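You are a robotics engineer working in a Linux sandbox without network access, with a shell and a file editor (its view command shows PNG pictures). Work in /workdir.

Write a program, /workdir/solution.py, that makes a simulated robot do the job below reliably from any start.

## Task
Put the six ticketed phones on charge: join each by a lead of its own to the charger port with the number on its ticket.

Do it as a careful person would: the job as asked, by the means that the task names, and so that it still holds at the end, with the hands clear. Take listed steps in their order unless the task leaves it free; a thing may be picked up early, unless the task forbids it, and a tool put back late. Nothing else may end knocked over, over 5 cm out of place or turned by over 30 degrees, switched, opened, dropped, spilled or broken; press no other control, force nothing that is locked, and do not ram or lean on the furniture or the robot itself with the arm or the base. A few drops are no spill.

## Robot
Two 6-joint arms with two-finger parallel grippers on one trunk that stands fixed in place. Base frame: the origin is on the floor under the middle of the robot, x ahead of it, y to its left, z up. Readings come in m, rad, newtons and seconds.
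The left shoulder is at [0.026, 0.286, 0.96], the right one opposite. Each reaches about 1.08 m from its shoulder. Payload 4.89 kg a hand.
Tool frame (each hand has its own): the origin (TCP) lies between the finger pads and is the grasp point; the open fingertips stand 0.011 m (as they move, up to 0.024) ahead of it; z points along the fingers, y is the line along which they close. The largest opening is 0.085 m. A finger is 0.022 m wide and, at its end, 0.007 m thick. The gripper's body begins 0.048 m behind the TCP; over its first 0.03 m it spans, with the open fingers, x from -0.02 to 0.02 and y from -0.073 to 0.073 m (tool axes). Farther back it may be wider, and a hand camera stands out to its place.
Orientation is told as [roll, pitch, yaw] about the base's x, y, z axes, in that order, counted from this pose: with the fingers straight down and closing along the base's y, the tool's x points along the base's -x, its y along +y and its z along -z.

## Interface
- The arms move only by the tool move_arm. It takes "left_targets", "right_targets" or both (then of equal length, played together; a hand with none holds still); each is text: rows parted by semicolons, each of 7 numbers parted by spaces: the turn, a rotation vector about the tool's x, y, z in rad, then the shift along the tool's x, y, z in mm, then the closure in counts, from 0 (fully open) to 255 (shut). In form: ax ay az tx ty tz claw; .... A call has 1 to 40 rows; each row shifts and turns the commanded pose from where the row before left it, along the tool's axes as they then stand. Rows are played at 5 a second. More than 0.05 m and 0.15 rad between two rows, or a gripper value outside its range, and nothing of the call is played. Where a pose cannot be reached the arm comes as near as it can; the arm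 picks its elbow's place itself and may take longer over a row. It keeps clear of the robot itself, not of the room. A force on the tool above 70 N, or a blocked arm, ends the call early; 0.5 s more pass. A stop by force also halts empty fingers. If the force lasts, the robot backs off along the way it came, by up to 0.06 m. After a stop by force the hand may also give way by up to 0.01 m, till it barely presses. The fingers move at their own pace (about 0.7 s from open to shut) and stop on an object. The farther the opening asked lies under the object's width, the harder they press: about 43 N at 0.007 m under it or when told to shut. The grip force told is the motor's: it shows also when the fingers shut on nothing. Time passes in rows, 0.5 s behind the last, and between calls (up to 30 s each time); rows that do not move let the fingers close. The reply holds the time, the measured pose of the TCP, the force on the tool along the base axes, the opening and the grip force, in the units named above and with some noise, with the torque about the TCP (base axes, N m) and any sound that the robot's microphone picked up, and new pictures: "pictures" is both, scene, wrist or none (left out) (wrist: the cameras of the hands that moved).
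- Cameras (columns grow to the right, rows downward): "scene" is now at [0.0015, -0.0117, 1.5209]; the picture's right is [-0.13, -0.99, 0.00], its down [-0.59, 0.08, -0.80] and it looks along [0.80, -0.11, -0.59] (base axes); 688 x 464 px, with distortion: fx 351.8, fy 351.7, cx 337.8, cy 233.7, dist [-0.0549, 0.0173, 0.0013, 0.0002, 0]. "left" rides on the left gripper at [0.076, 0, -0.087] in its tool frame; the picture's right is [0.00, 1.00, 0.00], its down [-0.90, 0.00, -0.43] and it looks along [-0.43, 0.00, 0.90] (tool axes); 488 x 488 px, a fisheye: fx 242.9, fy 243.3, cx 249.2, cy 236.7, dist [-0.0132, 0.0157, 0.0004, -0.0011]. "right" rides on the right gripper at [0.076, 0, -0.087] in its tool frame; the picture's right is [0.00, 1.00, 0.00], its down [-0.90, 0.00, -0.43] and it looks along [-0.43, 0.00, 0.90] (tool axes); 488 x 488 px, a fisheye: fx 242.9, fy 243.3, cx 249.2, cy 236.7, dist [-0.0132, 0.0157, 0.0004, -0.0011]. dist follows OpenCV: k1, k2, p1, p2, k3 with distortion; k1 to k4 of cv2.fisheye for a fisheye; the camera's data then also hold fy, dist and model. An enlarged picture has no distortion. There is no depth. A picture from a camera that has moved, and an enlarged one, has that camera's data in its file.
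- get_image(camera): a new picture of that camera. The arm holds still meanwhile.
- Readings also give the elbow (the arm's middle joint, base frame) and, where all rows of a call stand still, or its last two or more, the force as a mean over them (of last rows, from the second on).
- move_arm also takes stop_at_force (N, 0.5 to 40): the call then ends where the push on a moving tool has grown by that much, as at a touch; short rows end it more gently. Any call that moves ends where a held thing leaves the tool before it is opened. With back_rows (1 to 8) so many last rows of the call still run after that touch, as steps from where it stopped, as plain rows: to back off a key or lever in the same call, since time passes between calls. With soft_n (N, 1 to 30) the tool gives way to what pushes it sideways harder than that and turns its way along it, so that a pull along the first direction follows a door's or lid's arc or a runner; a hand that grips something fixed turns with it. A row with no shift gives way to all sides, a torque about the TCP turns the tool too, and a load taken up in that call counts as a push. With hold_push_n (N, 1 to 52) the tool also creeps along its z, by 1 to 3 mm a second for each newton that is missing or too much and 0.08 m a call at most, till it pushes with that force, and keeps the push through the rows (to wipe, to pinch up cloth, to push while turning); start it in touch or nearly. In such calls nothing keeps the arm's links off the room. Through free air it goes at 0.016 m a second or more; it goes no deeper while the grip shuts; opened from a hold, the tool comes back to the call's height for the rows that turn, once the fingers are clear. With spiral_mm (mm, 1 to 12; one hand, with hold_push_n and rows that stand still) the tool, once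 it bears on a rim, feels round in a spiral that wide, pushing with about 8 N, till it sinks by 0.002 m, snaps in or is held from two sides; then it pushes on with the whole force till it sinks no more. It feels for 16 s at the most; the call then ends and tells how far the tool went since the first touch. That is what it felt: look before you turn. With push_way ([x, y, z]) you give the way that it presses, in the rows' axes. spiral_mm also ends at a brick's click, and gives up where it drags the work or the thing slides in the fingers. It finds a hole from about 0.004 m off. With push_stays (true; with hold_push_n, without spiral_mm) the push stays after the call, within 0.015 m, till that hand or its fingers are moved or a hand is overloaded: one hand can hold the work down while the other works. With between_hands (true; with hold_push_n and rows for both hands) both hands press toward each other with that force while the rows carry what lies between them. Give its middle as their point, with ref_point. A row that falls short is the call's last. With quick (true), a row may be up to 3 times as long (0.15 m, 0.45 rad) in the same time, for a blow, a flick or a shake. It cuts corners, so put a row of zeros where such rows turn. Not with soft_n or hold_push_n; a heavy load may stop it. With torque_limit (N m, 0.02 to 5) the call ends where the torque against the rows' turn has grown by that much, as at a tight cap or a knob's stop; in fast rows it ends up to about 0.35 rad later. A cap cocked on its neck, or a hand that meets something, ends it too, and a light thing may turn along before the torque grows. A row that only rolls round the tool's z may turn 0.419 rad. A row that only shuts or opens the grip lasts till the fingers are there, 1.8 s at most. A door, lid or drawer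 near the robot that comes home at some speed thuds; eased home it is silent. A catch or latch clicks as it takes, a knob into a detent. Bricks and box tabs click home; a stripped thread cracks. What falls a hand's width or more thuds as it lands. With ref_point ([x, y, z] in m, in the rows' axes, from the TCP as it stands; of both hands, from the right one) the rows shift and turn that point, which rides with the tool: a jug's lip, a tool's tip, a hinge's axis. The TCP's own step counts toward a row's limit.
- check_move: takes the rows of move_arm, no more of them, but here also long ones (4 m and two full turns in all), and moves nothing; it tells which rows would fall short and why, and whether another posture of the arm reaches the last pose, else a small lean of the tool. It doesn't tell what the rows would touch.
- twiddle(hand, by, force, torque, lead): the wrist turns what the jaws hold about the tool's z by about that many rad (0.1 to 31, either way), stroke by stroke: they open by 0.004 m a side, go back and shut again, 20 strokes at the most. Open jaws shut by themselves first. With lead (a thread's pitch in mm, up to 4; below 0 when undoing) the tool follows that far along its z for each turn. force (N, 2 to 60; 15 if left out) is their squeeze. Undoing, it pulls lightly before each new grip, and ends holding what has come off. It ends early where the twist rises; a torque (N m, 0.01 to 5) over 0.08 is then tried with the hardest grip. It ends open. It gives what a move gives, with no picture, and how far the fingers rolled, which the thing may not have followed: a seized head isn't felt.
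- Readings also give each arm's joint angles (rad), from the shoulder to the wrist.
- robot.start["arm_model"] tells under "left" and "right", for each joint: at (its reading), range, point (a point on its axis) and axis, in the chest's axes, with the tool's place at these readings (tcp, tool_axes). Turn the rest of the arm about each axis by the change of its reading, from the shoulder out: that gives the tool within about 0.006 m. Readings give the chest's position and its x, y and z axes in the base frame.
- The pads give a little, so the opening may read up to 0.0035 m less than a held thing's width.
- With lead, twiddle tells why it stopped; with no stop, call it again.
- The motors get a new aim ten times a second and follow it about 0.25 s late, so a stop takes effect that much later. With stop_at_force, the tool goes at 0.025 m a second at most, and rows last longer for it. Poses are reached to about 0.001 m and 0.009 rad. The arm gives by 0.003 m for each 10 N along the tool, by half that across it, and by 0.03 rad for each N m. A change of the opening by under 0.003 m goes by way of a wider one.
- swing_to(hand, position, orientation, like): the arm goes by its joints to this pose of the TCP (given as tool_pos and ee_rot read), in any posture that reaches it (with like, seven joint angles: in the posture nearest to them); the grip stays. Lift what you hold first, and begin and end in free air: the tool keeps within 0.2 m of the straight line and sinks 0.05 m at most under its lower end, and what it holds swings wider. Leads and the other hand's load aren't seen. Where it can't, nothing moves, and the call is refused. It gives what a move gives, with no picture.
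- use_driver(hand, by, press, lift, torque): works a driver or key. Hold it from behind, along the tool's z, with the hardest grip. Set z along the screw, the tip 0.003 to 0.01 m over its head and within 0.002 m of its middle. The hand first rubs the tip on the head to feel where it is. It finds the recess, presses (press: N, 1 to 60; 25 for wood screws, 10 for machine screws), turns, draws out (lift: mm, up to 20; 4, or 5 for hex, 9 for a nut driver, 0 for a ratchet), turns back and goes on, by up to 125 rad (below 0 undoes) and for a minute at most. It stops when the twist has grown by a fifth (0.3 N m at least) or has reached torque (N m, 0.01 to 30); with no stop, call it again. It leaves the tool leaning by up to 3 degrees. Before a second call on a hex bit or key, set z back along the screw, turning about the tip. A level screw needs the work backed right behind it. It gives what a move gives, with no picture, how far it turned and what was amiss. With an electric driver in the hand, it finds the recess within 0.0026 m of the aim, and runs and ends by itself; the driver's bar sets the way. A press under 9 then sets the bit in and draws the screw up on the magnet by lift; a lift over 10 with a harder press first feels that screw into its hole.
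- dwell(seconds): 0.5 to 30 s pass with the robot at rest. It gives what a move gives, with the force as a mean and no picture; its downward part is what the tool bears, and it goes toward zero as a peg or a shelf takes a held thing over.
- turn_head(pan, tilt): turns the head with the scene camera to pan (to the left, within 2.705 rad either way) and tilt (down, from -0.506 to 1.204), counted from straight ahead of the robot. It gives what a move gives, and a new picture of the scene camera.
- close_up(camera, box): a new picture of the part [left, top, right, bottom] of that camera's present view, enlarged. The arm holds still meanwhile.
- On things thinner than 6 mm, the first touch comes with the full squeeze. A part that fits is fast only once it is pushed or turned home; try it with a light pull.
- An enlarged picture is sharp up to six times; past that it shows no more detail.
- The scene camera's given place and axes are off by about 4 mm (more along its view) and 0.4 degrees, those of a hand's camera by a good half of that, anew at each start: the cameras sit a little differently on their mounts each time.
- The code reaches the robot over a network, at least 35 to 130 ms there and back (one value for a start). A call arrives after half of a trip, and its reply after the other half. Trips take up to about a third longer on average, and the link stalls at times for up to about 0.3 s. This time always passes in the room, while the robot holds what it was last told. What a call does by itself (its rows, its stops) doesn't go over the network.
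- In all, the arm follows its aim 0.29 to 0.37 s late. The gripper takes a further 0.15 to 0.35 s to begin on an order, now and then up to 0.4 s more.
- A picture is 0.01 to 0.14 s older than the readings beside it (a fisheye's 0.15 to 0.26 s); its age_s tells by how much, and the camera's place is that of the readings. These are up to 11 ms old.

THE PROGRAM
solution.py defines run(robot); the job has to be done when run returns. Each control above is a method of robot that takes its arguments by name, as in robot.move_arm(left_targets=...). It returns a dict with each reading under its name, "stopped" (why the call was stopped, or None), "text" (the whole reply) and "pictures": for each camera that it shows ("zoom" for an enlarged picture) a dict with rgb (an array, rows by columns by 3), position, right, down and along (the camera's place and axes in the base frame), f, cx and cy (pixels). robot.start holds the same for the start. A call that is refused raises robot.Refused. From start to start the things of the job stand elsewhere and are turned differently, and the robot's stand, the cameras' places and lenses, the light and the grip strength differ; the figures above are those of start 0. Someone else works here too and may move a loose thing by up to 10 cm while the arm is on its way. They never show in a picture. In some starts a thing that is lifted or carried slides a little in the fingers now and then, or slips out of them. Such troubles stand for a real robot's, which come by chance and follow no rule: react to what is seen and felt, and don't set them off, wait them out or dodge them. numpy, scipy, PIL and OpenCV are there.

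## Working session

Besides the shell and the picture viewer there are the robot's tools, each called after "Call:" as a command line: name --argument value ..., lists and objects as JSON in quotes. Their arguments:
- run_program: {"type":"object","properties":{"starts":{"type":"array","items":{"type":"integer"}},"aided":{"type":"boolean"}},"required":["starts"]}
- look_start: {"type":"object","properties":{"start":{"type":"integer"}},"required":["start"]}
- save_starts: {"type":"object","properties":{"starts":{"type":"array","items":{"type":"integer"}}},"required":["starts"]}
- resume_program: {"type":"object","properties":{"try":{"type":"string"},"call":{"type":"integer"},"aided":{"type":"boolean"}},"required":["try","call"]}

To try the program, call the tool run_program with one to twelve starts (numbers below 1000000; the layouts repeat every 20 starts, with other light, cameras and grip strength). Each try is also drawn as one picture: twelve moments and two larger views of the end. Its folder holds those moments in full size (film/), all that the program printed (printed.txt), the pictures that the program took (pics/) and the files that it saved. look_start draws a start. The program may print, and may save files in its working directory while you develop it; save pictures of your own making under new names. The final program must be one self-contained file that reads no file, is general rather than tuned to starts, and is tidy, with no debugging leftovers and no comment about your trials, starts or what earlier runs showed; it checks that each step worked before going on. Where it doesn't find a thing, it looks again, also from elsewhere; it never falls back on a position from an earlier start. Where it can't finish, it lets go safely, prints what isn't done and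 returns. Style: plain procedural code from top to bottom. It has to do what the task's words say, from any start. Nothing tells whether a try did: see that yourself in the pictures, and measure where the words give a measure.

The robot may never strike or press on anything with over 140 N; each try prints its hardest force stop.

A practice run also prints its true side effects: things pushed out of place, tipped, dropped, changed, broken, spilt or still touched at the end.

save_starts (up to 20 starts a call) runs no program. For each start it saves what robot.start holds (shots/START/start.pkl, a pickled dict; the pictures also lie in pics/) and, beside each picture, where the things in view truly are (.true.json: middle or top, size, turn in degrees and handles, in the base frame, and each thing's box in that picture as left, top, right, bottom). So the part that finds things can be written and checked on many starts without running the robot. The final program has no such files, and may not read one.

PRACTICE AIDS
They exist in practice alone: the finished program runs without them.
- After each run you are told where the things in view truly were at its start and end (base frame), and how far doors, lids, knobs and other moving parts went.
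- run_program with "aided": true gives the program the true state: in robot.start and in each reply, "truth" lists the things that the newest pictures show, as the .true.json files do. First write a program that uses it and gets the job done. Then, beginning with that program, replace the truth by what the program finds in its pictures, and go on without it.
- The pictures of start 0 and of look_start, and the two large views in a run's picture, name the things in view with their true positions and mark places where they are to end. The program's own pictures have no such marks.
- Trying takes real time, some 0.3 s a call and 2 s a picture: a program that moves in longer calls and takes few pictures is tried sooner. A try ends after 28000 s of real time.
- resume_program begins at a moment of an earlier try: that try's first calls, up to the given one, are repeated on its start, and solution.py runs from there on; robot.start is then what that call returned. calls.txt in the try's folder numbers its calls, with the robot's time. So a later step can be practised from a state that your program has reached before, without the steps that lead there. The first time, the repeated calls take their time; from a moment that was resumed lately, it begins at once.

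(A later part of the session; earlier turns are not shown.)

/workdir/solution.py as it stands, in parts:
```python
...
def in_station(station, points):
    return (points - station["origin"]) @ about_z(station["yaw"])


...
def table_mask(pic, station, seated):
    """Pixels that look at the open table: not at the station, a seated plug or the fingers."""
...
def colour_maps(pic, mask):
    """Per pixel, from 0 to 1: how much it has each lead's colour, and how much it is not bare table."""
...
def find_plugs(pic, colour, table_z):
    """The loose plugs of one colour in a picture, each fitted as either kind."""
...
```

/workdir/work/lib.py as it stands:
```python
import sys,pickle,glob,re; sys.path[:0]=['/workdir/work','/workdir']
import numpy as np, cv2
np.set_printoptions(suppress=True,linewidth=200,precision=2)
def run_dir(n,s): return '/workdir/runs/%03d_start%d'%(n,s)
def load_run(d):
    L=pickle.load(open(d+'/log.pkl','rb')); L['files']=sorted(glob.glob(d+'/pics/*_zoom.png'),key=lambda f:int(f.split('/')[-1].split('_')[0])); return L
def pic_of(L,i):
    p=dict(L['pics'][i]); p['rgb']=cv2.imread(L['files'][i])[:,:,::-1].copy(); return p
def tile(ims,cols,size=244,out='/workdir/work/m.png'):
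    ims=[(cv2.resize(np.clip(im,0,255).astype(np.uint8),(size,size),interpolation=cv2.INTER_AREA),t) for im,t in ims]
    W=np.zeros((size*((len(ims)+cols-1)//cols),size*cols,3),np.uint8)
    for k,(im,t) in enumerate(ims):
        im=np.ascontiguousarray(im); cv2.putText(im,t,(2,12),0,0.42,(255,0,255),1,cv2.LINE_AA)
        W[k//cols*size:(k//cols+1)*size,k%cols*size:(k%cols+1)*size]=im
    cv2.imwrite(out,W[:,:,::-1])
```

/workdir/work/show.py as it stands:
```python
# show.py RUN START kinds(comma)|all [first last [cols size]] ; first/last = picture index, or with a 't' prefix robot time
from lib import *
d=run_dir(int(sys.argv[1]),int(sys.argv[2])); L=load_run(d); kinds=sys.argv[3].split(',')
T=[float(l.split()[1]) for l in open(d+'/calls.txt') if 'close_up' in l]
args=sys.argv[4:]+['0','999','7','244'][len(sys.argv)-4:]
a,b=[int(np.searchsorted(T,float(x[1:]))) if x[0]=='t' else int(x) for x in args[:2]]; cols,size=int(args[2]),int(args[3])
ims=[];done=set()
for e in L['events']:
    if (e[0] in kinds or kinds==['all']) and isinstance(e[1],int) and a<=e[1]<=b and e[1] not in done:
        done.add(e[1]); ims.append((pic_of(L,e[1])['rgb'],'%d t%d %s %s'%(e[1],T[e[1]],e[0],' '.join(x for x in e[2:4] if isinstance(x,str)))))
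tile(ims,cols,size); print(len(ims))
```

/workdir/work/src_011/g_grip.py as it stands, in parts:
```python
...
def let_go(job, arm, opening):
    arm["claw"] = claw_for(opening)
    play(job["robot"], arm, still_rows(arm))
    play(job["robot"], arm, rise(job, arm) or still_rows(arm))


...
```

View /workdir/work/m.png

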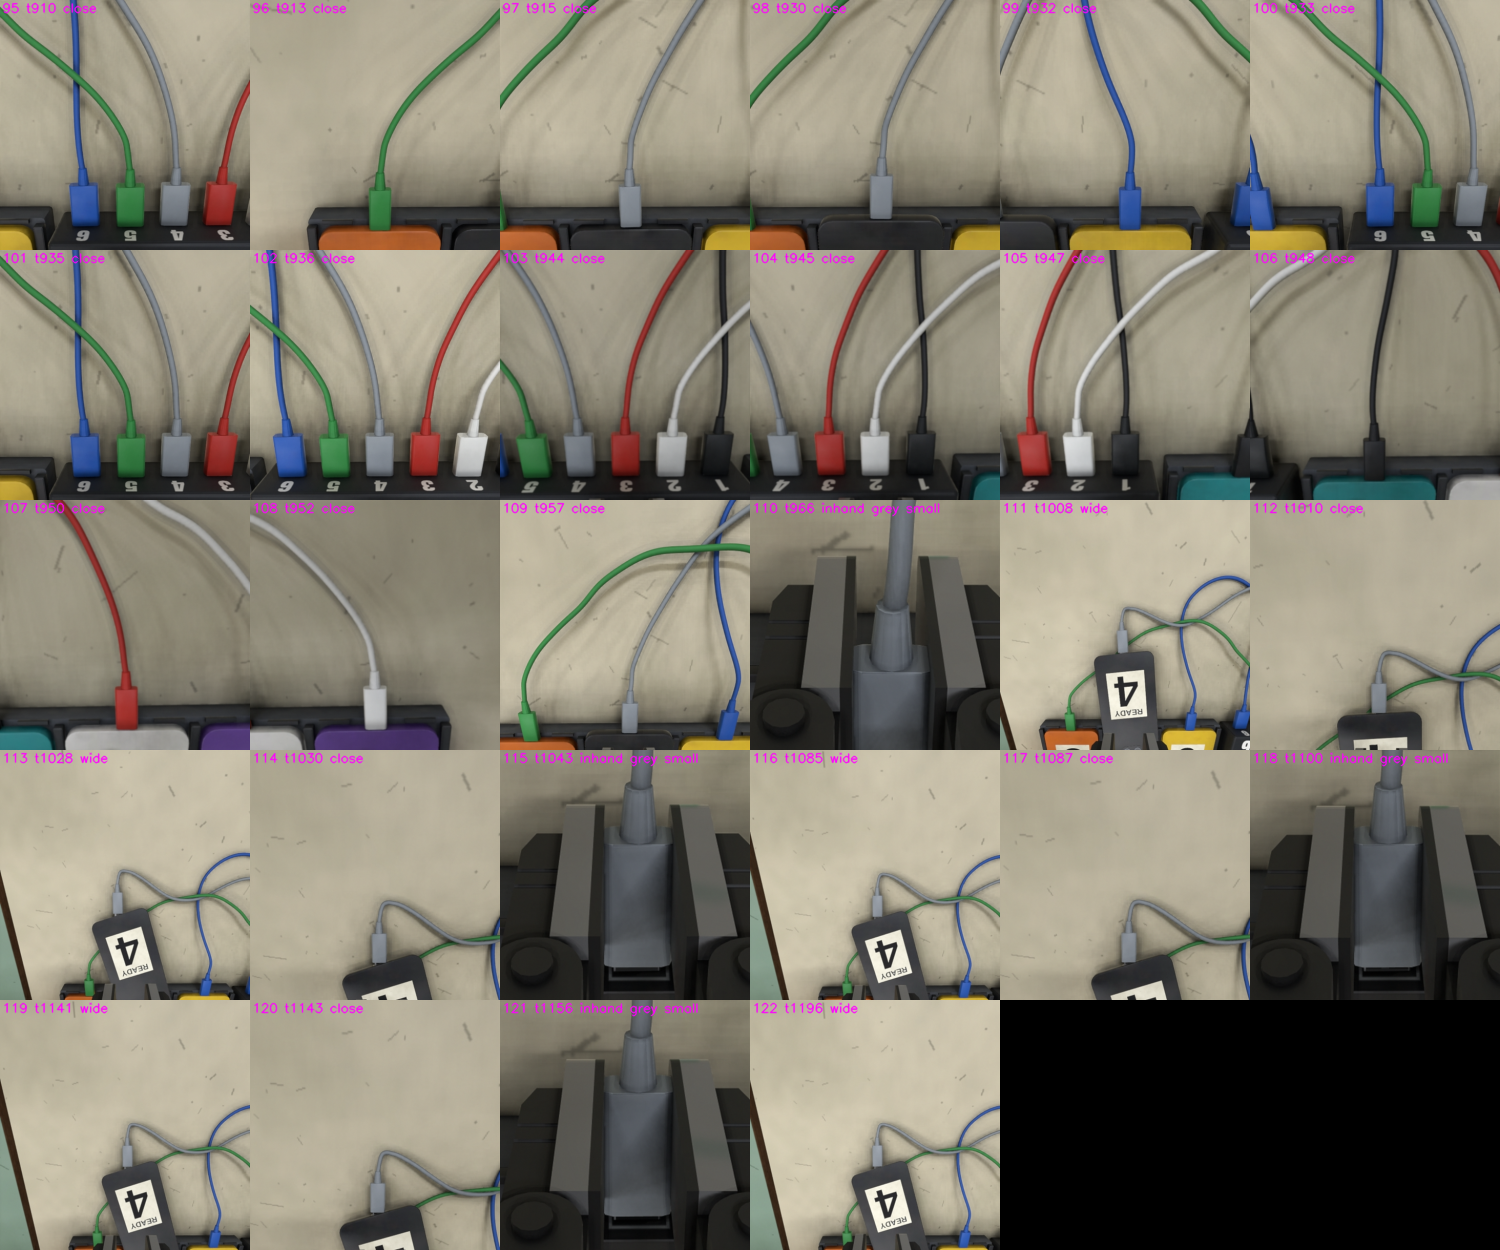

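```bash
cd /workdir && awk '/^  mv/{t=$3} t>912 && t<932' runs/011_start52/log.txt | cut -c1-170; echo; awk '/^  mv/{t=$3} t>672 && t<698' runs/011_start52/log.txt | cut -c1-170; cd work; python3 - <<'EOF'
from lib import *
L=load_run(run_dir(11,52))
ims=[]
for i in (76,97,98):
    im=pic_of(L,i)['rgb']; ims.append((np.clip(im[250:488,130:368].astype(float)*1.0,0,255)**0.7*255**0.3,str(i)))
im=pic_of(L,109)['rgb']; ims.append((im[300:488,160:348].astype(float)**0.7*255**0.3,'109'))
tile(ims,4,400)
EOF
```

```text
  mv r 913.40 [2.14 0.56 0.48] [ 0.   -1.    2.46] [-0.2, 0.0, -0.2] 20.10  
SEAT 96 green small 0.87 -0.34 0.60 -1.53
  mv r 915.20 [1.39 1.78 0.48] [ 0.   -1.    2.46] [0.0, -0.7, 1.1] 20.10  
SEAT 97 grey small 0.96 1.15 1.46 0.76
  mv r 917.00 [1.17 1.49 0.3 ] [ 0.   -1.    2.46] [-0.6, -0.6, -0.1] 13.20  
  mv r 918.50 [1.57 0.29 0.5 ] [ 0.   -0.87  2.15] [-0.5, -0.3, -0.5] 13.20  
  mv r 919.90 [ 0.87 -0.81  0.4 ] [ 0.   -0.77  1.88] [-0.2, -0.3, 0.1] 13.20  
pinch [ 0.87 -0.81  0.4 ]
  mv r 921.20 [ 0.66 -0.71  0.35] [ 0.   -0.67  1.64] [0.7, 0.3, 0.5] 6.10  
opening 6.10 22.20
  mv r 923.70 [ 3.78  0.68 -2.1 ] [-1.97 16.42 -3.54] [-18.4, 1.6, 0.7] 6.10  
  mv r 925.20 [-5.32  0.73 -2.4 ] [-1.97 17.42 -3.54] [-22.0, 1.6, 2.0] 6.10  
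  mv r 926.10 [-2.48  0.22 -1.6 ] [-2.96 10.43 -7.55] [-7.1, 2.0, -0.7] 6.10  
  mv r 927.80 [-1.96  0.06 -1.3 ] [-2.22  9.82 -5.66] [-0.2, 0.1, 1.3] 12.80  
  mv r 928.90 [ 1.53 -0.05  0.4 ] [-2.81 -7.14 -4.56] [-0.5, 0.1, -0.9] 13.40  
  mv r 930.20 [0.89 0.28 0.98] [ 5.01 -4.99  2.47] [-0.2, -0.1, 0.0] 12.70  
SEAT 98 grey small 0.94 7.33 7.63 -1.53
  mv r 931.90 [1.13 0.59 0.08] [ 5.01 -4.99  2.47] [-0.1, 0.5, 0.1] 12.70  
SEAT 99 blue small 0.89 0.33 0.18 -1.53

  mv r 672.30 [-0.7   0.88 -0.42] [-4.   -0.    0.67] [0.7, 0.3, 0.1] 19.00  
GRIP grey small right [-107.91 -221.37] -0.01 s-5 l1 t1 c0 cov0
  mv r 674.50 [-0.06  1.19 -0.5 ] [-4.   -2.    0.66] [-0.3, -0.2, -0.3] 19.00  
  mv r 676.70 [ 0.04  0.49 -0.  ] [-3.5   2.25  0.59] [0.1, 0.1, -0.6] 19.00  
  mv r 678.20 [ 0.14 -0.31 -0.3 ] [-3.06 -0.03  0.51] [0.4, -0.1, 0.2] 19.00  
pinch [ 0.14 -0.31 -0.3 ]
  mv r 679.50 [ 0.12 -0.37 -0.17] [-0.68 -0.03  0.45] [-0.7, -0.8, 0.5] 12.40  
opening 12.40 23.50
  mv r 685.00 [-0.43 -0.14  0.3 ] [-3.   -0.    0.46] [0.2, 1.2, 1.0] 12.40  
  mv r 686.40 [-0.73  0.07 -0.45] [-3.   -0.    0.46] [-0.7, -0.1, -0.2] 12.40  
gap [13.73 -0.13  0.45]
  mv r 688.90 [15.27  0.06 -0.29] [-1.63 17.    0.42] [-18.1, -1.9, 4.2] 12.40  ['heard: snap']
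  mv r 690.30 [-5.33  0.16 -0.29] [-0.63 19.    0.41] [-21.6, -1.0, 4.6] 12.40  
gap [-1.86 -0.16  0.44]
  mv r 691.20 [-2.24  0.14 -0.49] [0.37 9.   0.4 ] [-5.9, -1.0, 1.2] 12.40  
  mv r 693.00 [-1.68  0.   -0.27] [ 0.29  6.75 -1.7 ] [0.0, 0.5, -0.8] 16.40  
  mv r 694.10 [ 0.35 -0.6   0.3 ] [-1.77 -3.6  -0.36] [0.3, 0.1, -0.2] 16.40  
  mv r 695.40 [ 0.59 -0.42 -0.52] [-2.    0.   -0.54] [-0.1, 0.5, 0.2] 16.40  
SEAT 76 grey small 0.79 -0.30 0.00 -5.35
  mv r 697.70 [ 0.67  1.05 -0.32] [-2.  -2.  -2.6] [0.4, 0.3, 0.2] 23.40  
```

View /workdir/work/m.png

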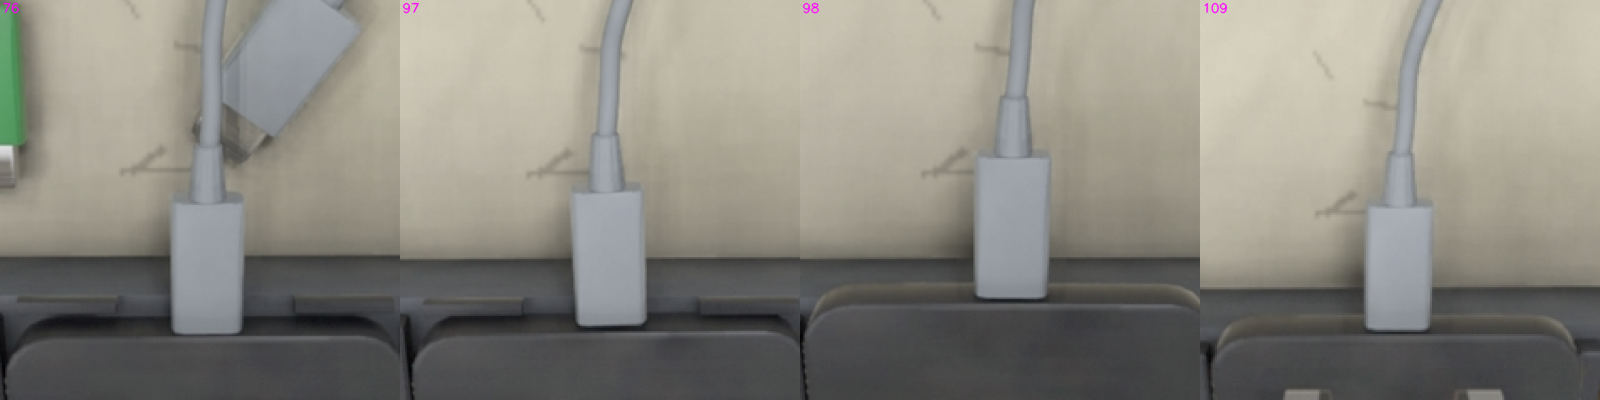

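```bash
cd /workdir
cd work; python3 show.py 11 59 all t165 t560 7 214
```

```text
42
```

View /workdir/work/m.png

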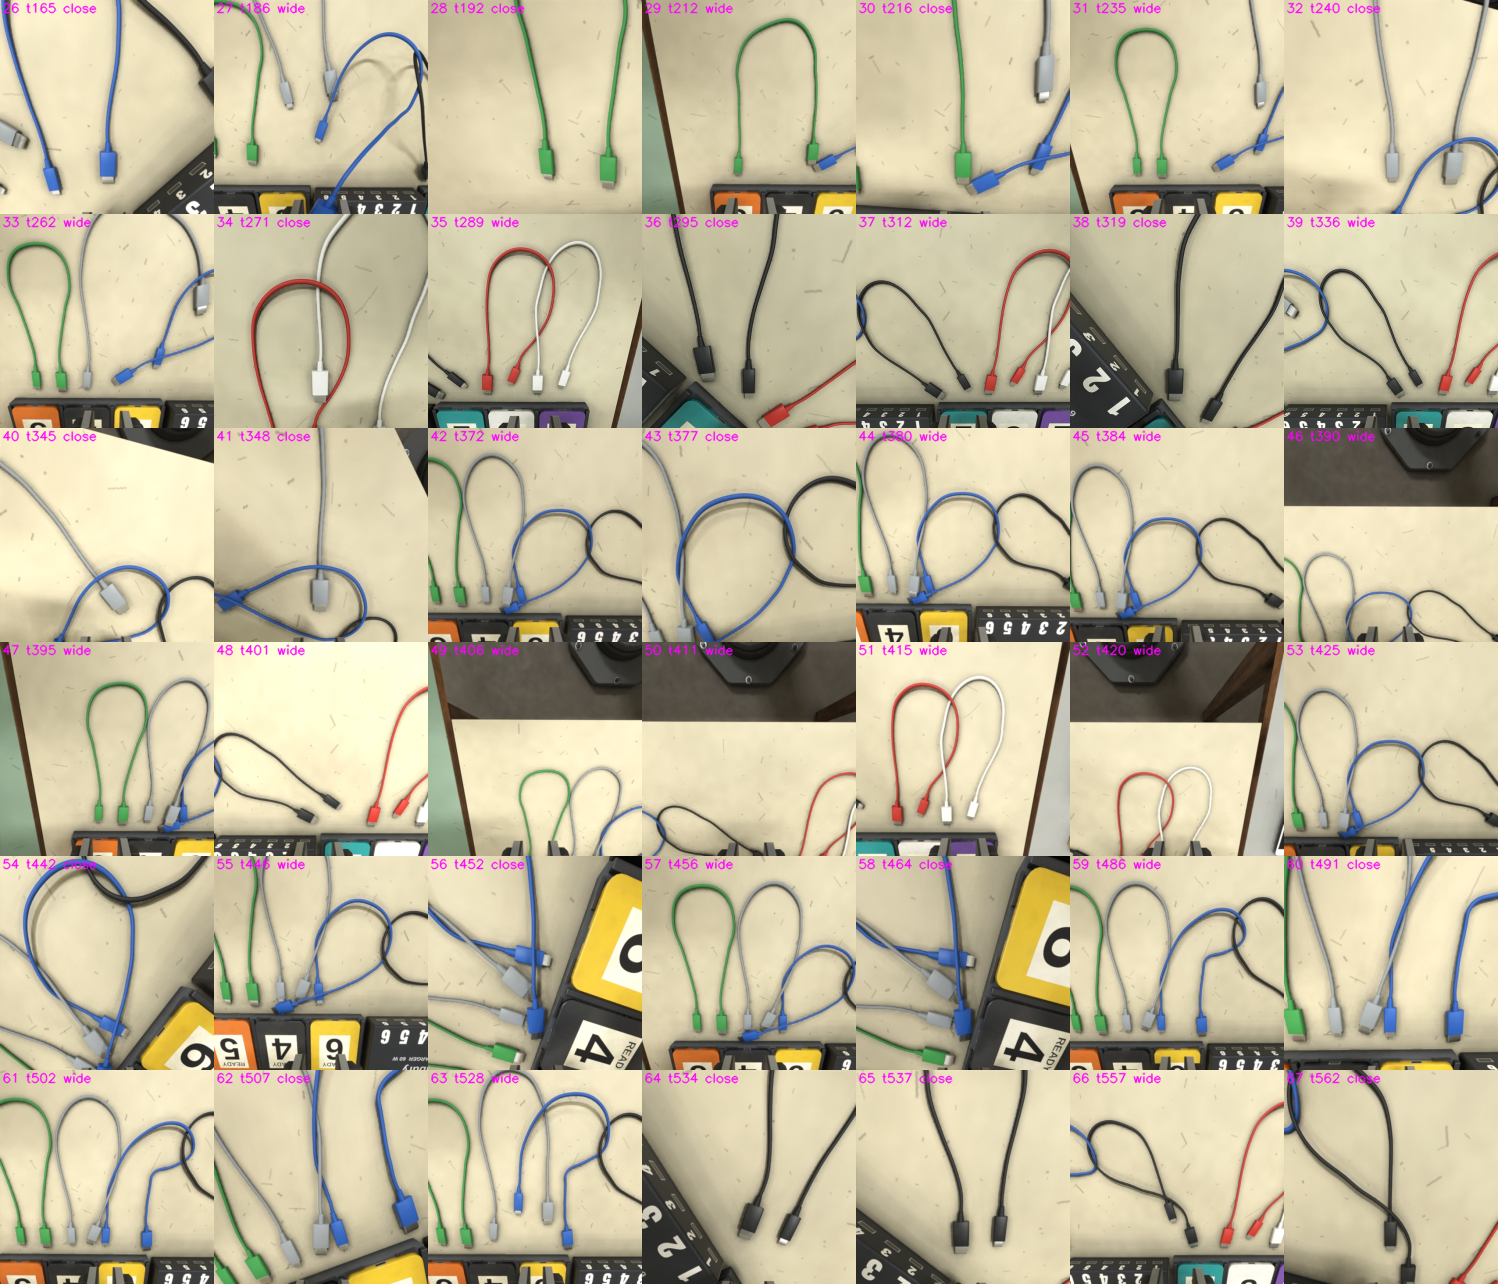

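```bash
cd /workdir && awk '/^  mv/{t=$3} t>163 && t<198' runs/011_start59/log.txt | cut -c1-170; echo; awk '/^  mv/{t=$3} t>728 && t<802' runs/011_start59/log.txt | cut -c1-150 | grep -v PICK; cd work; python3 - <<'EOF'
from lib import *
d=run_dir(11,59);L=load_run(d)
T=[float(l.split()[1]) for l in open(d+'/calls.txt') if 'close_up' in l]
idx=[27,28]+[i for i in range(len(T)) if 728<T[i]<808 and i in L['pics']]+[i for i in range(len(T)) if 850<T[i]<872]
tile([(pic_of(L,i)['rgb'],'%d t%d'%(i,T[i])) for i in idx],4,370)
EOF
```

```text
  mv r 165.40 [ 0.74 -0.47 -0.  ] [ 2.    4.   -0.34] [0.6, -0.2, -0.2] 22.90  
GRIP blue large right [-58.91 -16.36] -0.82 s-5 l1 t1 c0 cov0
  mv r 167.50 [ 0.61 -0.83  0.37] [ 2.    2.   -0.33] [0.5, 0.9, 0.0] 22.60  
  mv r 169.70 [-1.09  0.97 -0.83] [ 1.75  1.75 -0.29] [0.6, 0.1, -0.8] 22.60  
  mv r 171.20 [ 0.11 -0.23 -0.43] [ 1.53  1.53 -0.26] [-0.6, 0.4, 0.1] 22.60  
pinch [ 0.11 -0.23 -0.43]
  mv r 172.50 [-0.01 -0.2  -0.38] [ 1.34  1.34 -0.22] [0.4, 0.5, 0.8] 16.00  
opening 16.00 23.10
  mv r 178.20 [ 1.01  0.58 -0.33] [ 3.   -2.    1.23] [0.5, -0.1, -0.6] 16.00  
  mv r 180.20 [-0.69  0.98 -0.89] [ 2.63 -1.75  1.07] [0.0, -0.5, -0.9] 16.00  
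  mv r 181.90 [0.3  1.06 0.01] [ 2.3   0.47 -0.06] [-0.5, 0.3, 0.8] 16.00 stopped in row 4 (right hand): the force on the tool changed by as much as was asked; the  
  mv r 183.60 [ 0.3   1.06 -0.1 ] [ 2.3   0.47 -0.06] [0.3, -0.1, -0.7] 25.80  
  mv r 184.70 [-0.97 -0.31 -1.63] [ 1.72 -1.65 -0.04] [-0.3, -0.2, -0.9] 25.80  
  mv r 186.40 [-0.24 -0.32  1.56] [ 3.   -2.    0.23] [0.2, -0.5, -0.8] 25.80  
PICK [('blue', 's', 32), ('grey', 's', 77), ('grey', 'l', 143), ('white', 'l', 22), ('green', 's', 2), ('green', 'l', 106)]
  mv r 192.00 [ -6.97 117.45  60.8 ] [  -4.99    0.32 -128.53] [0.3, -0.5, -0.7] 17.60 stopped in row 4 (right hand): the held thing left the tool; the commanded pose is 
GRIP green small right [ -69.   -236.37] -0.13 s-5 l1 t1 c0 cov0
  mv r 195.00 [-0.7   0.01  1.17] [-2.   -0.    1.47] [-0.5, 0.0, 0.2] 19.30  ['heard: thud']
  mv r 197.20 [-0.4   0.71 -0.23] [1.   2.   0.73] [-0.1, 0.1, 0.4] 19.30  

  mv r 732.60 [-0.7  -0.56 -0.4 ] [ 0.   -2.    3.67] [-0.3, -0.2, 0.7] 19.00  
GRIP black small right [-39.41  86.46] 0.43 s-3 l1 t1 c11 cov0
  mv r 735.40 [ 1.16 -0.25 -0.13] [ 0.   -3.    0.07] [0.2, -0.1, 0.0] 19.00  
  mv r 737.60 [ 0.46 -0.15  0.17] [ 0.   -1.62  1.06] [-0.5, -0.2, -0.2] 19.00  
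  mv r 739.30 [0.66 0.35 1.77] [ 0.   -1.42  0.93] [0.6, 0.5, 1.7] 19.00 stopped in row 4 (right hand): the force on the tool changed by as much as wa
pinch [0.66 0.35 1.77]
  mv r 740.60 [0.55 0.35 0.3 ] [ 0.   -1.42  0.93] [-0.4, 0.0, 1.0] 12.70  
opening 12.70 22.80
  mv r 743.50 [-0.01  0.18  0.27] [-2.    3.   -1.77] [0.5, -0.6, -0.8] 12.40  
  mv r 745.40 [ 0.29 -0.33 -0.7 ] [ 0.4  -2.6  -3.42] [-0.2, 0.7, -1.2] 12.40  
  mv r 747.20 [0.64 0.03 0.1 ] [ 0.33 -2.17 -2.85] [-0.1, 0.2, -0.4] 12.40 stopped in row 4 (right hand): the force on the tool changed by as much as 
  mv r 749.10 [0.64 0.13 0.  ] [ 0.33 -2.17 -2.85] [-0.1, 0.4, -0.5] 19.40  
  mv r 750.20 [0.58 0.3  0.17] [ 0.25 -3.62 -2.14] [0.3, 0.6, 0.1] 19.40  
  mv r 751.90 [ 0.57 -0.62  0.26] [-0.   -2.   -3.77] [0.3, -0.3, 0.2] 19.40  
  mv r 757.60 [-0.53 -0.76 -1.2 ] [-0.01  7.    2.73] [0.3, 0.6, 0.2] 23.00  
GRIP black large right [-63.89 125.65] 1.22 s-5 l1 t1 c0 cov0
  mv r 760.20 [ 0.13 -0.96 -2.03] [-0.01  5.    3.73] [1.0, 0.7, -0.9] 23.00  
  mv r 762.30 [-0.97  0.44 -0.13] [-0.01  3.37  3.26] [0.0, -0.5, 0.2] 22.30  
  mv r 763.80 [0.03 0.04 0.67] [-0.01  2.95  2.86] [0.4, 0.2, 0.6] 22.30  
pinch [0.03 0.04 0.67]
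  mv r 765.10 [0.03 0.03 0.58] [-0.    2.58  2.5 ] [0.0, 0.3, 1.2] 16.00  
opening 16.00 22.70
  mv r 769.00 [-0.85 -0.19  0.17] [ 2.    3.   -1.78] [-0.4, 0.2, 0.7] 16.00  
  mv r 771.00 [-0.05  0.8   1.22] [ 1.76  3.62 -4.56] [-0.2, -0.9, 1.2] 16.00  
  mv r 772.70 [-0.35  0.2   0.42] [ 1.54  3.17 -3.99] [-0.7, 0.0, -0.3] 16.00  
  mv r 774.10 [-0.3   0.18  0.47] [ 1.35  2.77 -3.49] [0.0, 0.8, 0.0] 26.50  
  mv r 775.20 [0.23 0.26 0.67] [-0.83 -1.57 -3.05] [-0.2, -0.1, 0.1] 26.50  
  mv r 776.90 [0.98 0.35 0.46] [ 0.    0.   -4.77] [-0.1, -0.3, 0.0] 26.50  
  mv r 781.90 [-0.11 -0.91  0.1 ] [-5.   -5.    0.72] [0.3, 1.1, 0.7] 26.50  
GRIP black small right [-32.96  99.38] 0.46 s-5 l1 t1 c0 cov0
  mv r 784.00 [ 0.34 -1.24  1.47] [ 2.   -2.   -0.07] [-0.1, 0.2, -0.7] 26.50  
  mv r 786.20 [-0.06  0.06  0.67] [ 1.75 -1.75 -0.06] [0.4, -0.3, 0.0] 26.50  
  mv r 787.50 [-0.56 -0.04  7.57] [ 1.53 -1.53 -0.05] [-0.3, -0.3, 0.3] 26.50 stopped in row 4 (right hand): the force on the tool changed by as much 
pinch [-0.56 -0.04  7.57]
  mv r 788.40 [-0.55 -0.15  0.1 ] [ 1.53 -1.53 -0.05] [0.4, -0.1, 0.0] 26.50  
  mv r 789.50 [ 0.39 -0.61 -0.93] [ 1.15  0.85 -0.04] [-0.2, -0.3, -0.8] 26.50  
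  mv r 791.40 [-0.54 -0.51 -0.04] [-1.   -0.    3.23] [-0.2, -0.6, 0.1] 26.50  
NEWSPOT black small [-38.  135.3   0. ]
  mv r 798.20 [ 0.9  0.4 -2.1] [-1. -1. -2.] [0.4, -0.3, 0.0] 26.50  
  mv l 801.90 [ 0.58 -2.21 -1.79] [-4.    0.   -0.53] [-0.1, -0.6, 0.1] 19.40  
search black small
```

View /workdir/work/m.png

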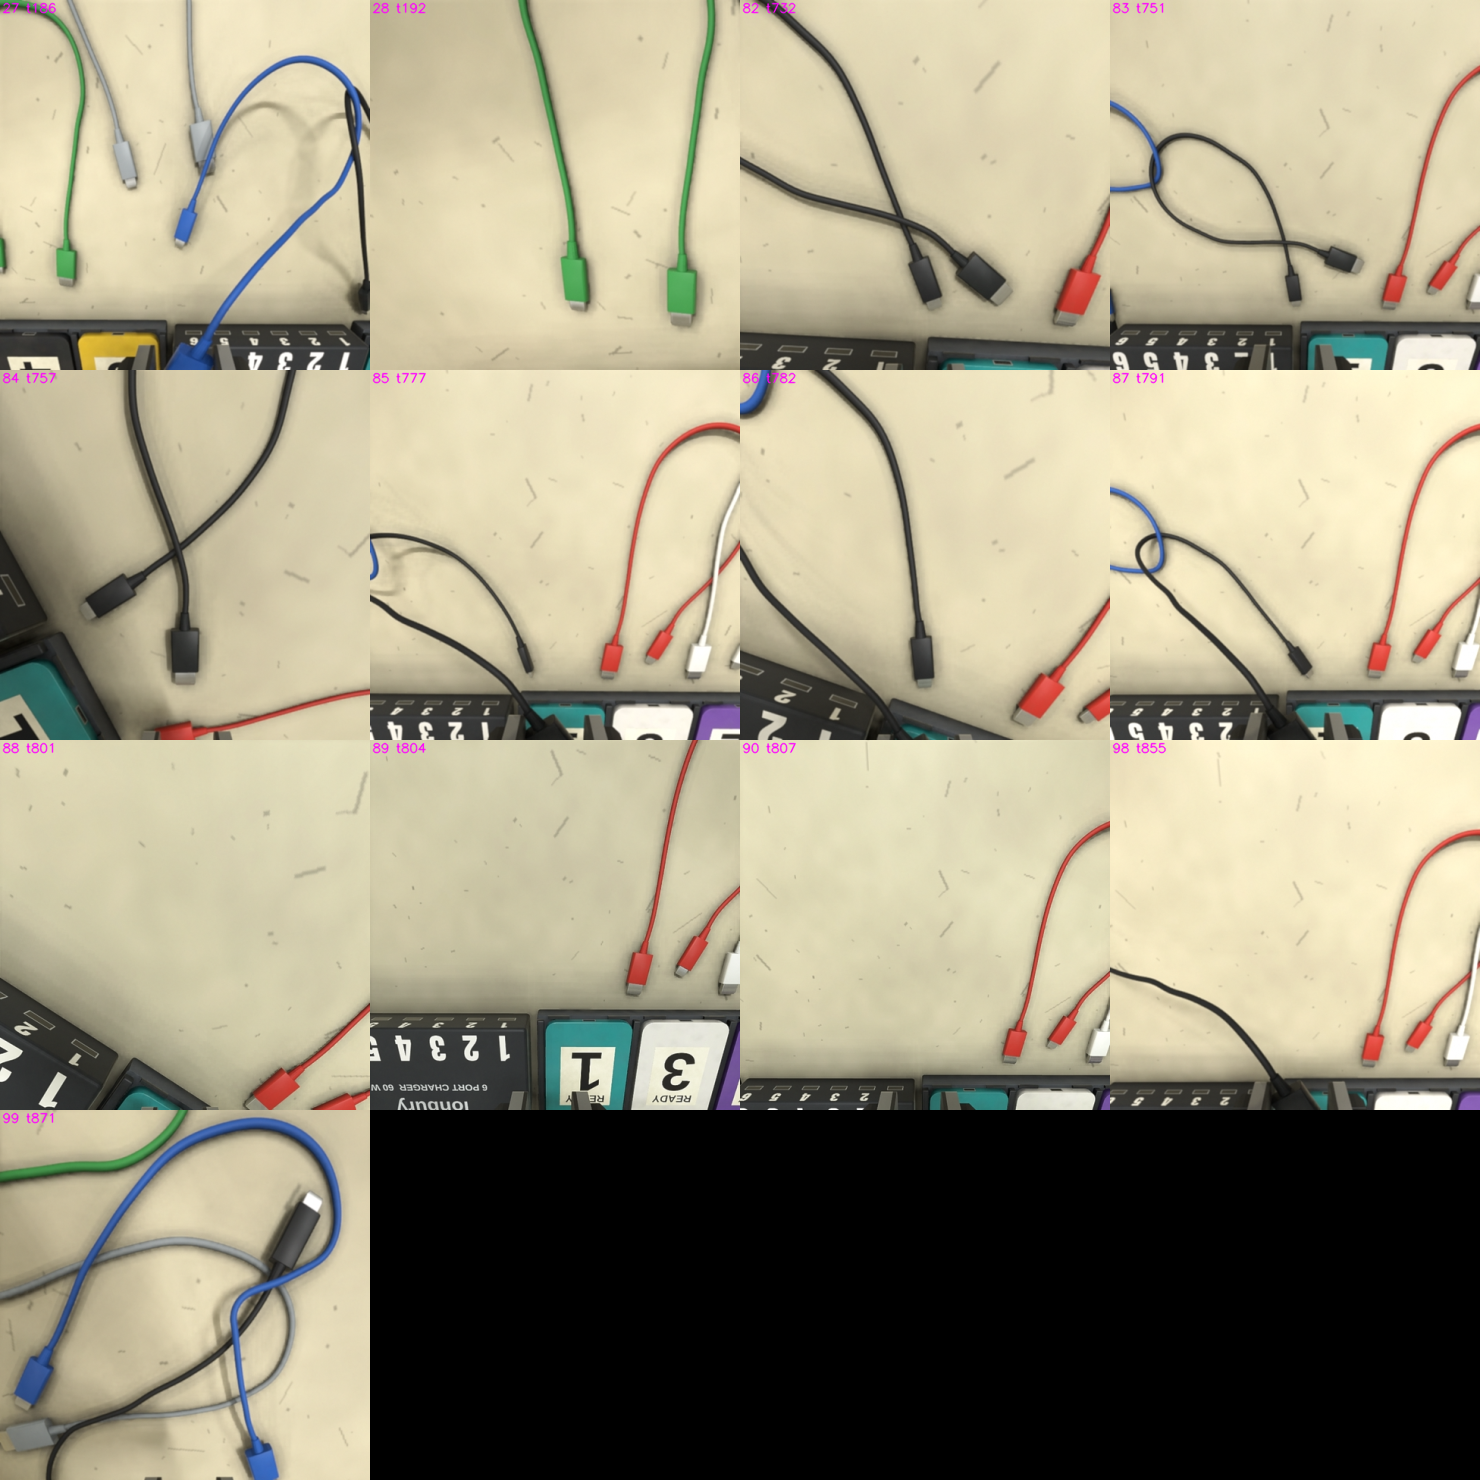

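```bash
cd /workdir
cd work; python3 show.py 11 59 all t956 t1005 5 300; cp m.png m1.png; python3 show.py 11 59 all t1300 t1345 5 300;  python3 -c "
import cv2,numpy as np
a,b=cv2.imread('m1.png'),cv2.imread('m.png'); cv2.imwrite('m.png',np.vstack([a,b]))"
```

```text
12
10
```

View /workdir/work/m.png

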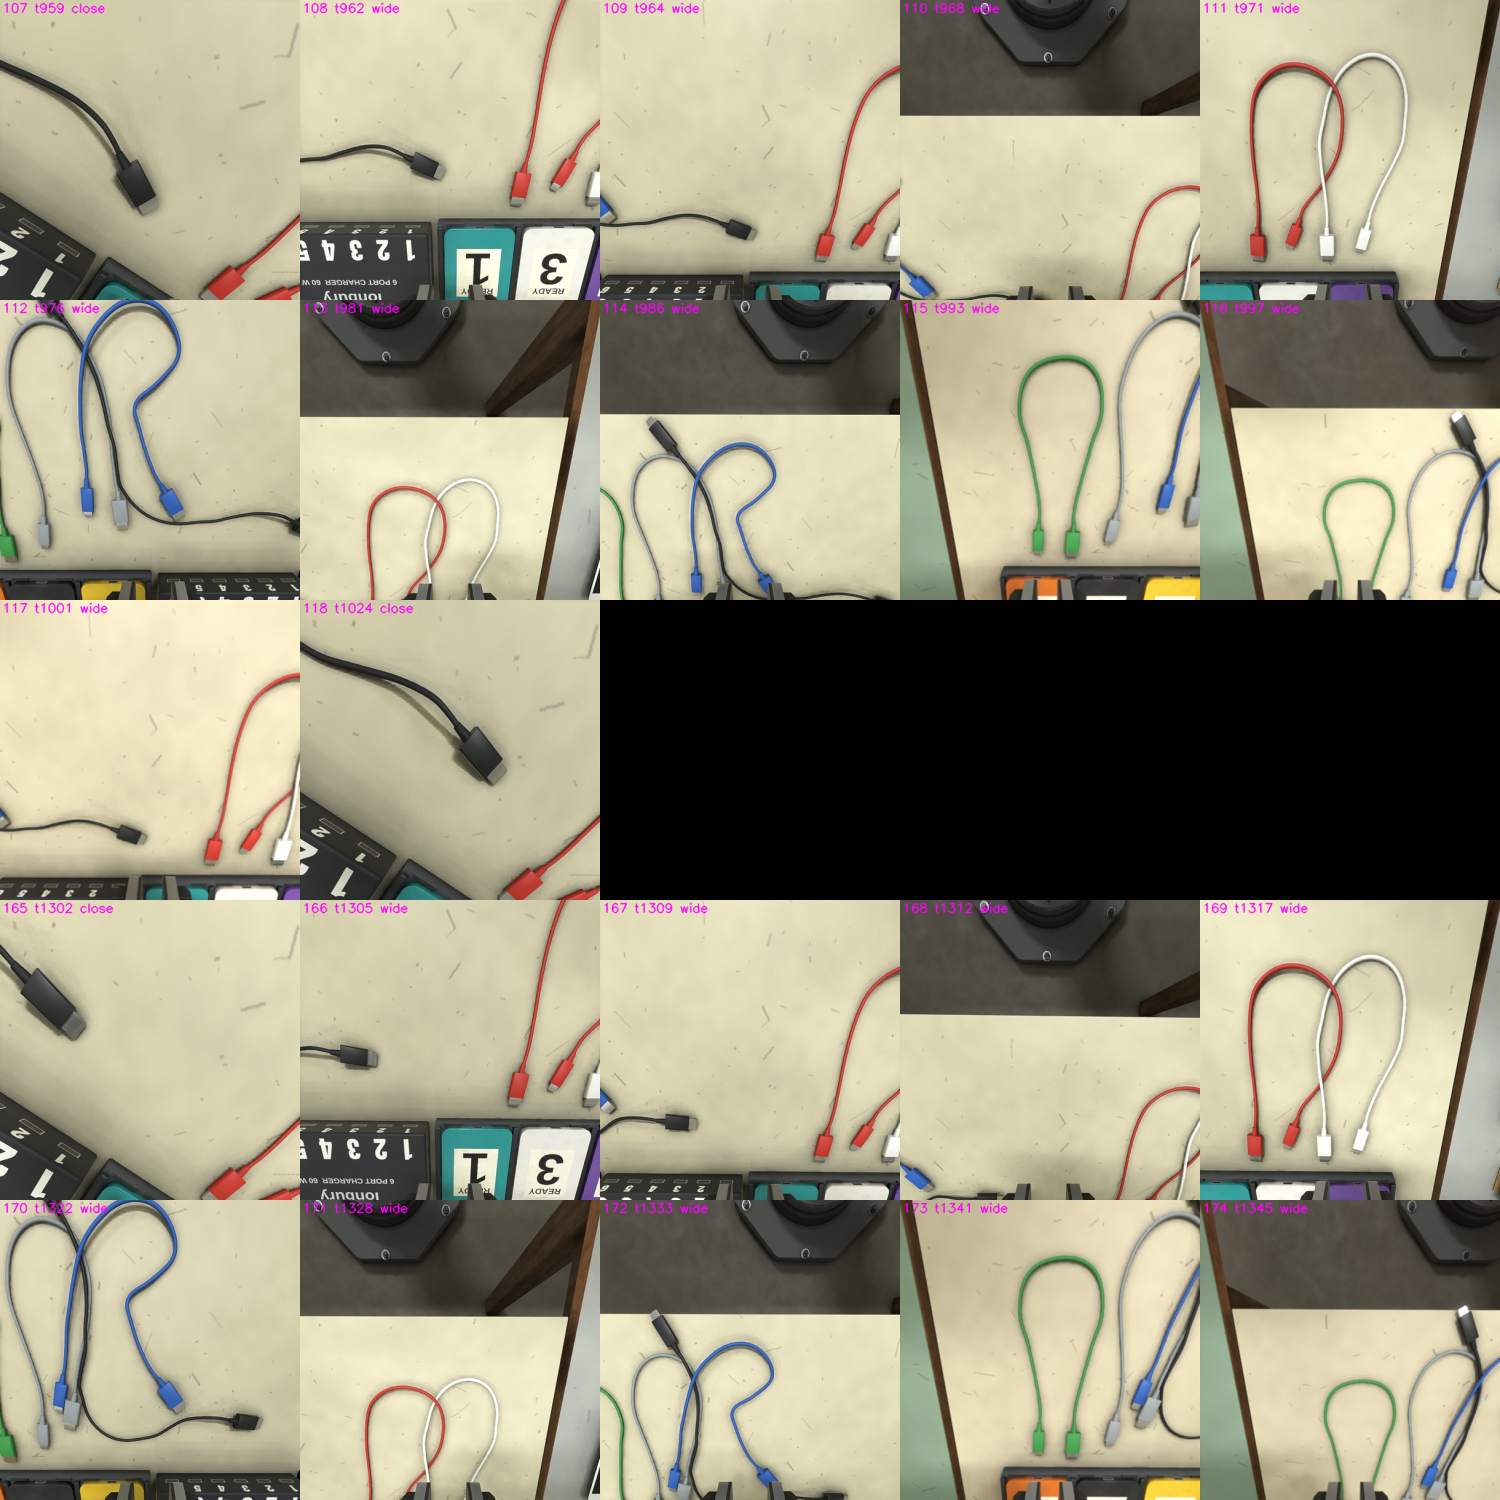

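```bash
cd /workdir/work && cat > pushes.py <<'EOF'
import sys,glob,re
import numpy as np
for run in sys.argv[1:]:
  for d in sorted(glob.glob('/workdir/runs/%03d_start*'%int(run))):
    L=open(d+'/log.txt').read().split('\n'); cur=None; seq=[]; out=[]
    def flush():
        if len(seq)>2: out.append('%s: '%cur+' '.join('(%.1f,%.1f)>%.1f'%(a[1],a[2],b[0]) for a,b in zip(seq[::2],seq[1::2])))
    for l in L:
        if l.startswith('GRIP'): flush(); cur=' '.join(l.split()[1:4]); seq=[]
        if l.startswith('gap'): seq.append([float(x) for x in re.findall(r'-?\d+\.\d*',l)])
    flush(); print(d.split('/')[-1],' | '.join(out[:4]))
EOF
python3 pushes.py 11; python3 - <<'EOF'
from lib import *
import solution as S
L=load_run(run_dir(11,59)); st=L['job']['station']
for i in (114,116,172,174):
    pic=pic_of(L,i); pic['mask']=S.table_mask(pic,st,[]); pic['maps']=S.colour_maps(pic,pic['mask'])
    print(i,'black share',pic['maps']['black'].mean().round(2),[(round(f['small']['score'],2),round(f['large']['score'],2),1000*S.in_station(st,f['small']['centre'])) for f in S.find_plugs(pic,'black',st['origin'][2])])
EOF
python3 show.py 11 28 all t640 t905 7 214
```

```text
011_start27 green large right: (0.4,-0.6)>13.2 (0.4,1.1)>13.5 (-0.1,-3.2)>-0.2
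011_start28 white large left: (0.4,-0.6)>15.5 (0.3,0.9)>15.5 (0.3,-2.6)>0.6 | green large right: (-0.1,-0.2)>13.8 (-0.2,0.6)>14.1 (-0.5,-2.0)>-1.0
011_start30 
011_start31 white large left: (-0.1,-0.3)>14.0 (0.0,0.5)>14.3 (-0.0,-2.1)>-0.0 | green large right: (-0.5,-0.6)>13.5 (-0.6,1.6)>13.5 (0.5,-2.5)>-0.6
011_start34 white large left: (-0.1,-0.7)>12.8 (0.4,1.1)>13.7 (0.5,-2.4)>0.1 | green large right: (0.4,-0.5)>14.2 (-0.2,1.2)>14.6 (0.4,-2.4)>-0.7
011_start40 white large left: (0.5,-0.6)>13.7 (0.0,1.1)>14.6 (0.3,-2.8)>-0.9 | green large right: (-0.5,-0.9)>13.9 (-0.4,0.6)>14.2 (0.4,-2.3)>-0.7
011_start45 grey large right: (-0.5,-0.8)>13.1 (-0.4,0.5)>13.3 (-0.1,-2.6)>8.6 (0.4,-3.9)>8.4 | green large right: (-0.4,-0.8)>13.6 (-0.6,1.1)>13.9 (-0.0,-2.5)>-0.5
011_start46 white large left: (-0.4,-1.4)>12.1 (0.1,0.4)>12.3 (0.3,-3.1)>-0.2 | green large right: (0.6,-0.1)>12.9 (0.4,1.7)>13.1 (-0.5,-2.9)>-0.5
011_start52 grey large right: (0.3,-0.5)>13.6 (0.5,1.1)>13.7 (0.5,-2.5)>-0.2 | white large left: (-0.1,-0.8)>13.9 (0.1,1.1)>14.7 (0.2,-2.9)>-0.1 | green large right: (-0.2,-1.5)>13.7 (-0.3,0.5)>13.9 (-0.2,-2.8)>-1.1 | grey small right: (-0.5,-0.3)>-3.0 (-1.5,0.7)>-3.1 (1.6,0.4)>-3.1 (0.1,3.6)>-2.9
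011_start53 grey large right: (-0.5,-0.7)>13.4 (-0.5,0.7)>13.5 (0.5,-2.8)>-0.2 | white large left: (0.0,-0.6)>13.6 (-0.2,1.3)>14.8 (-0.4,-2.4)>-0.1 | green large right: (0.2,-1.2)>12.5 (-0.3,1.0)>12.9 (0.6,-2.5)>-0.8
011_start58 green large right: (-0.1,-0.3)>14.1 (-0.2,0.8)>14.5 (0.4,-2.0)>-0.5
011_start59 white large left: (0.3,-1.3)>13.3 (-0.0,0.6)>14.4 (0.3,-2.4)>-0.6 | green large right: (-0.1,-1.2)>13.1 (-0.4,1.3)>13.4 (-0.5,-2.2)>-0.1
114 black share 0.26 []
116 black share 0.22 []
172 black share 0.26 []
174 black share 0.23 []
45
```

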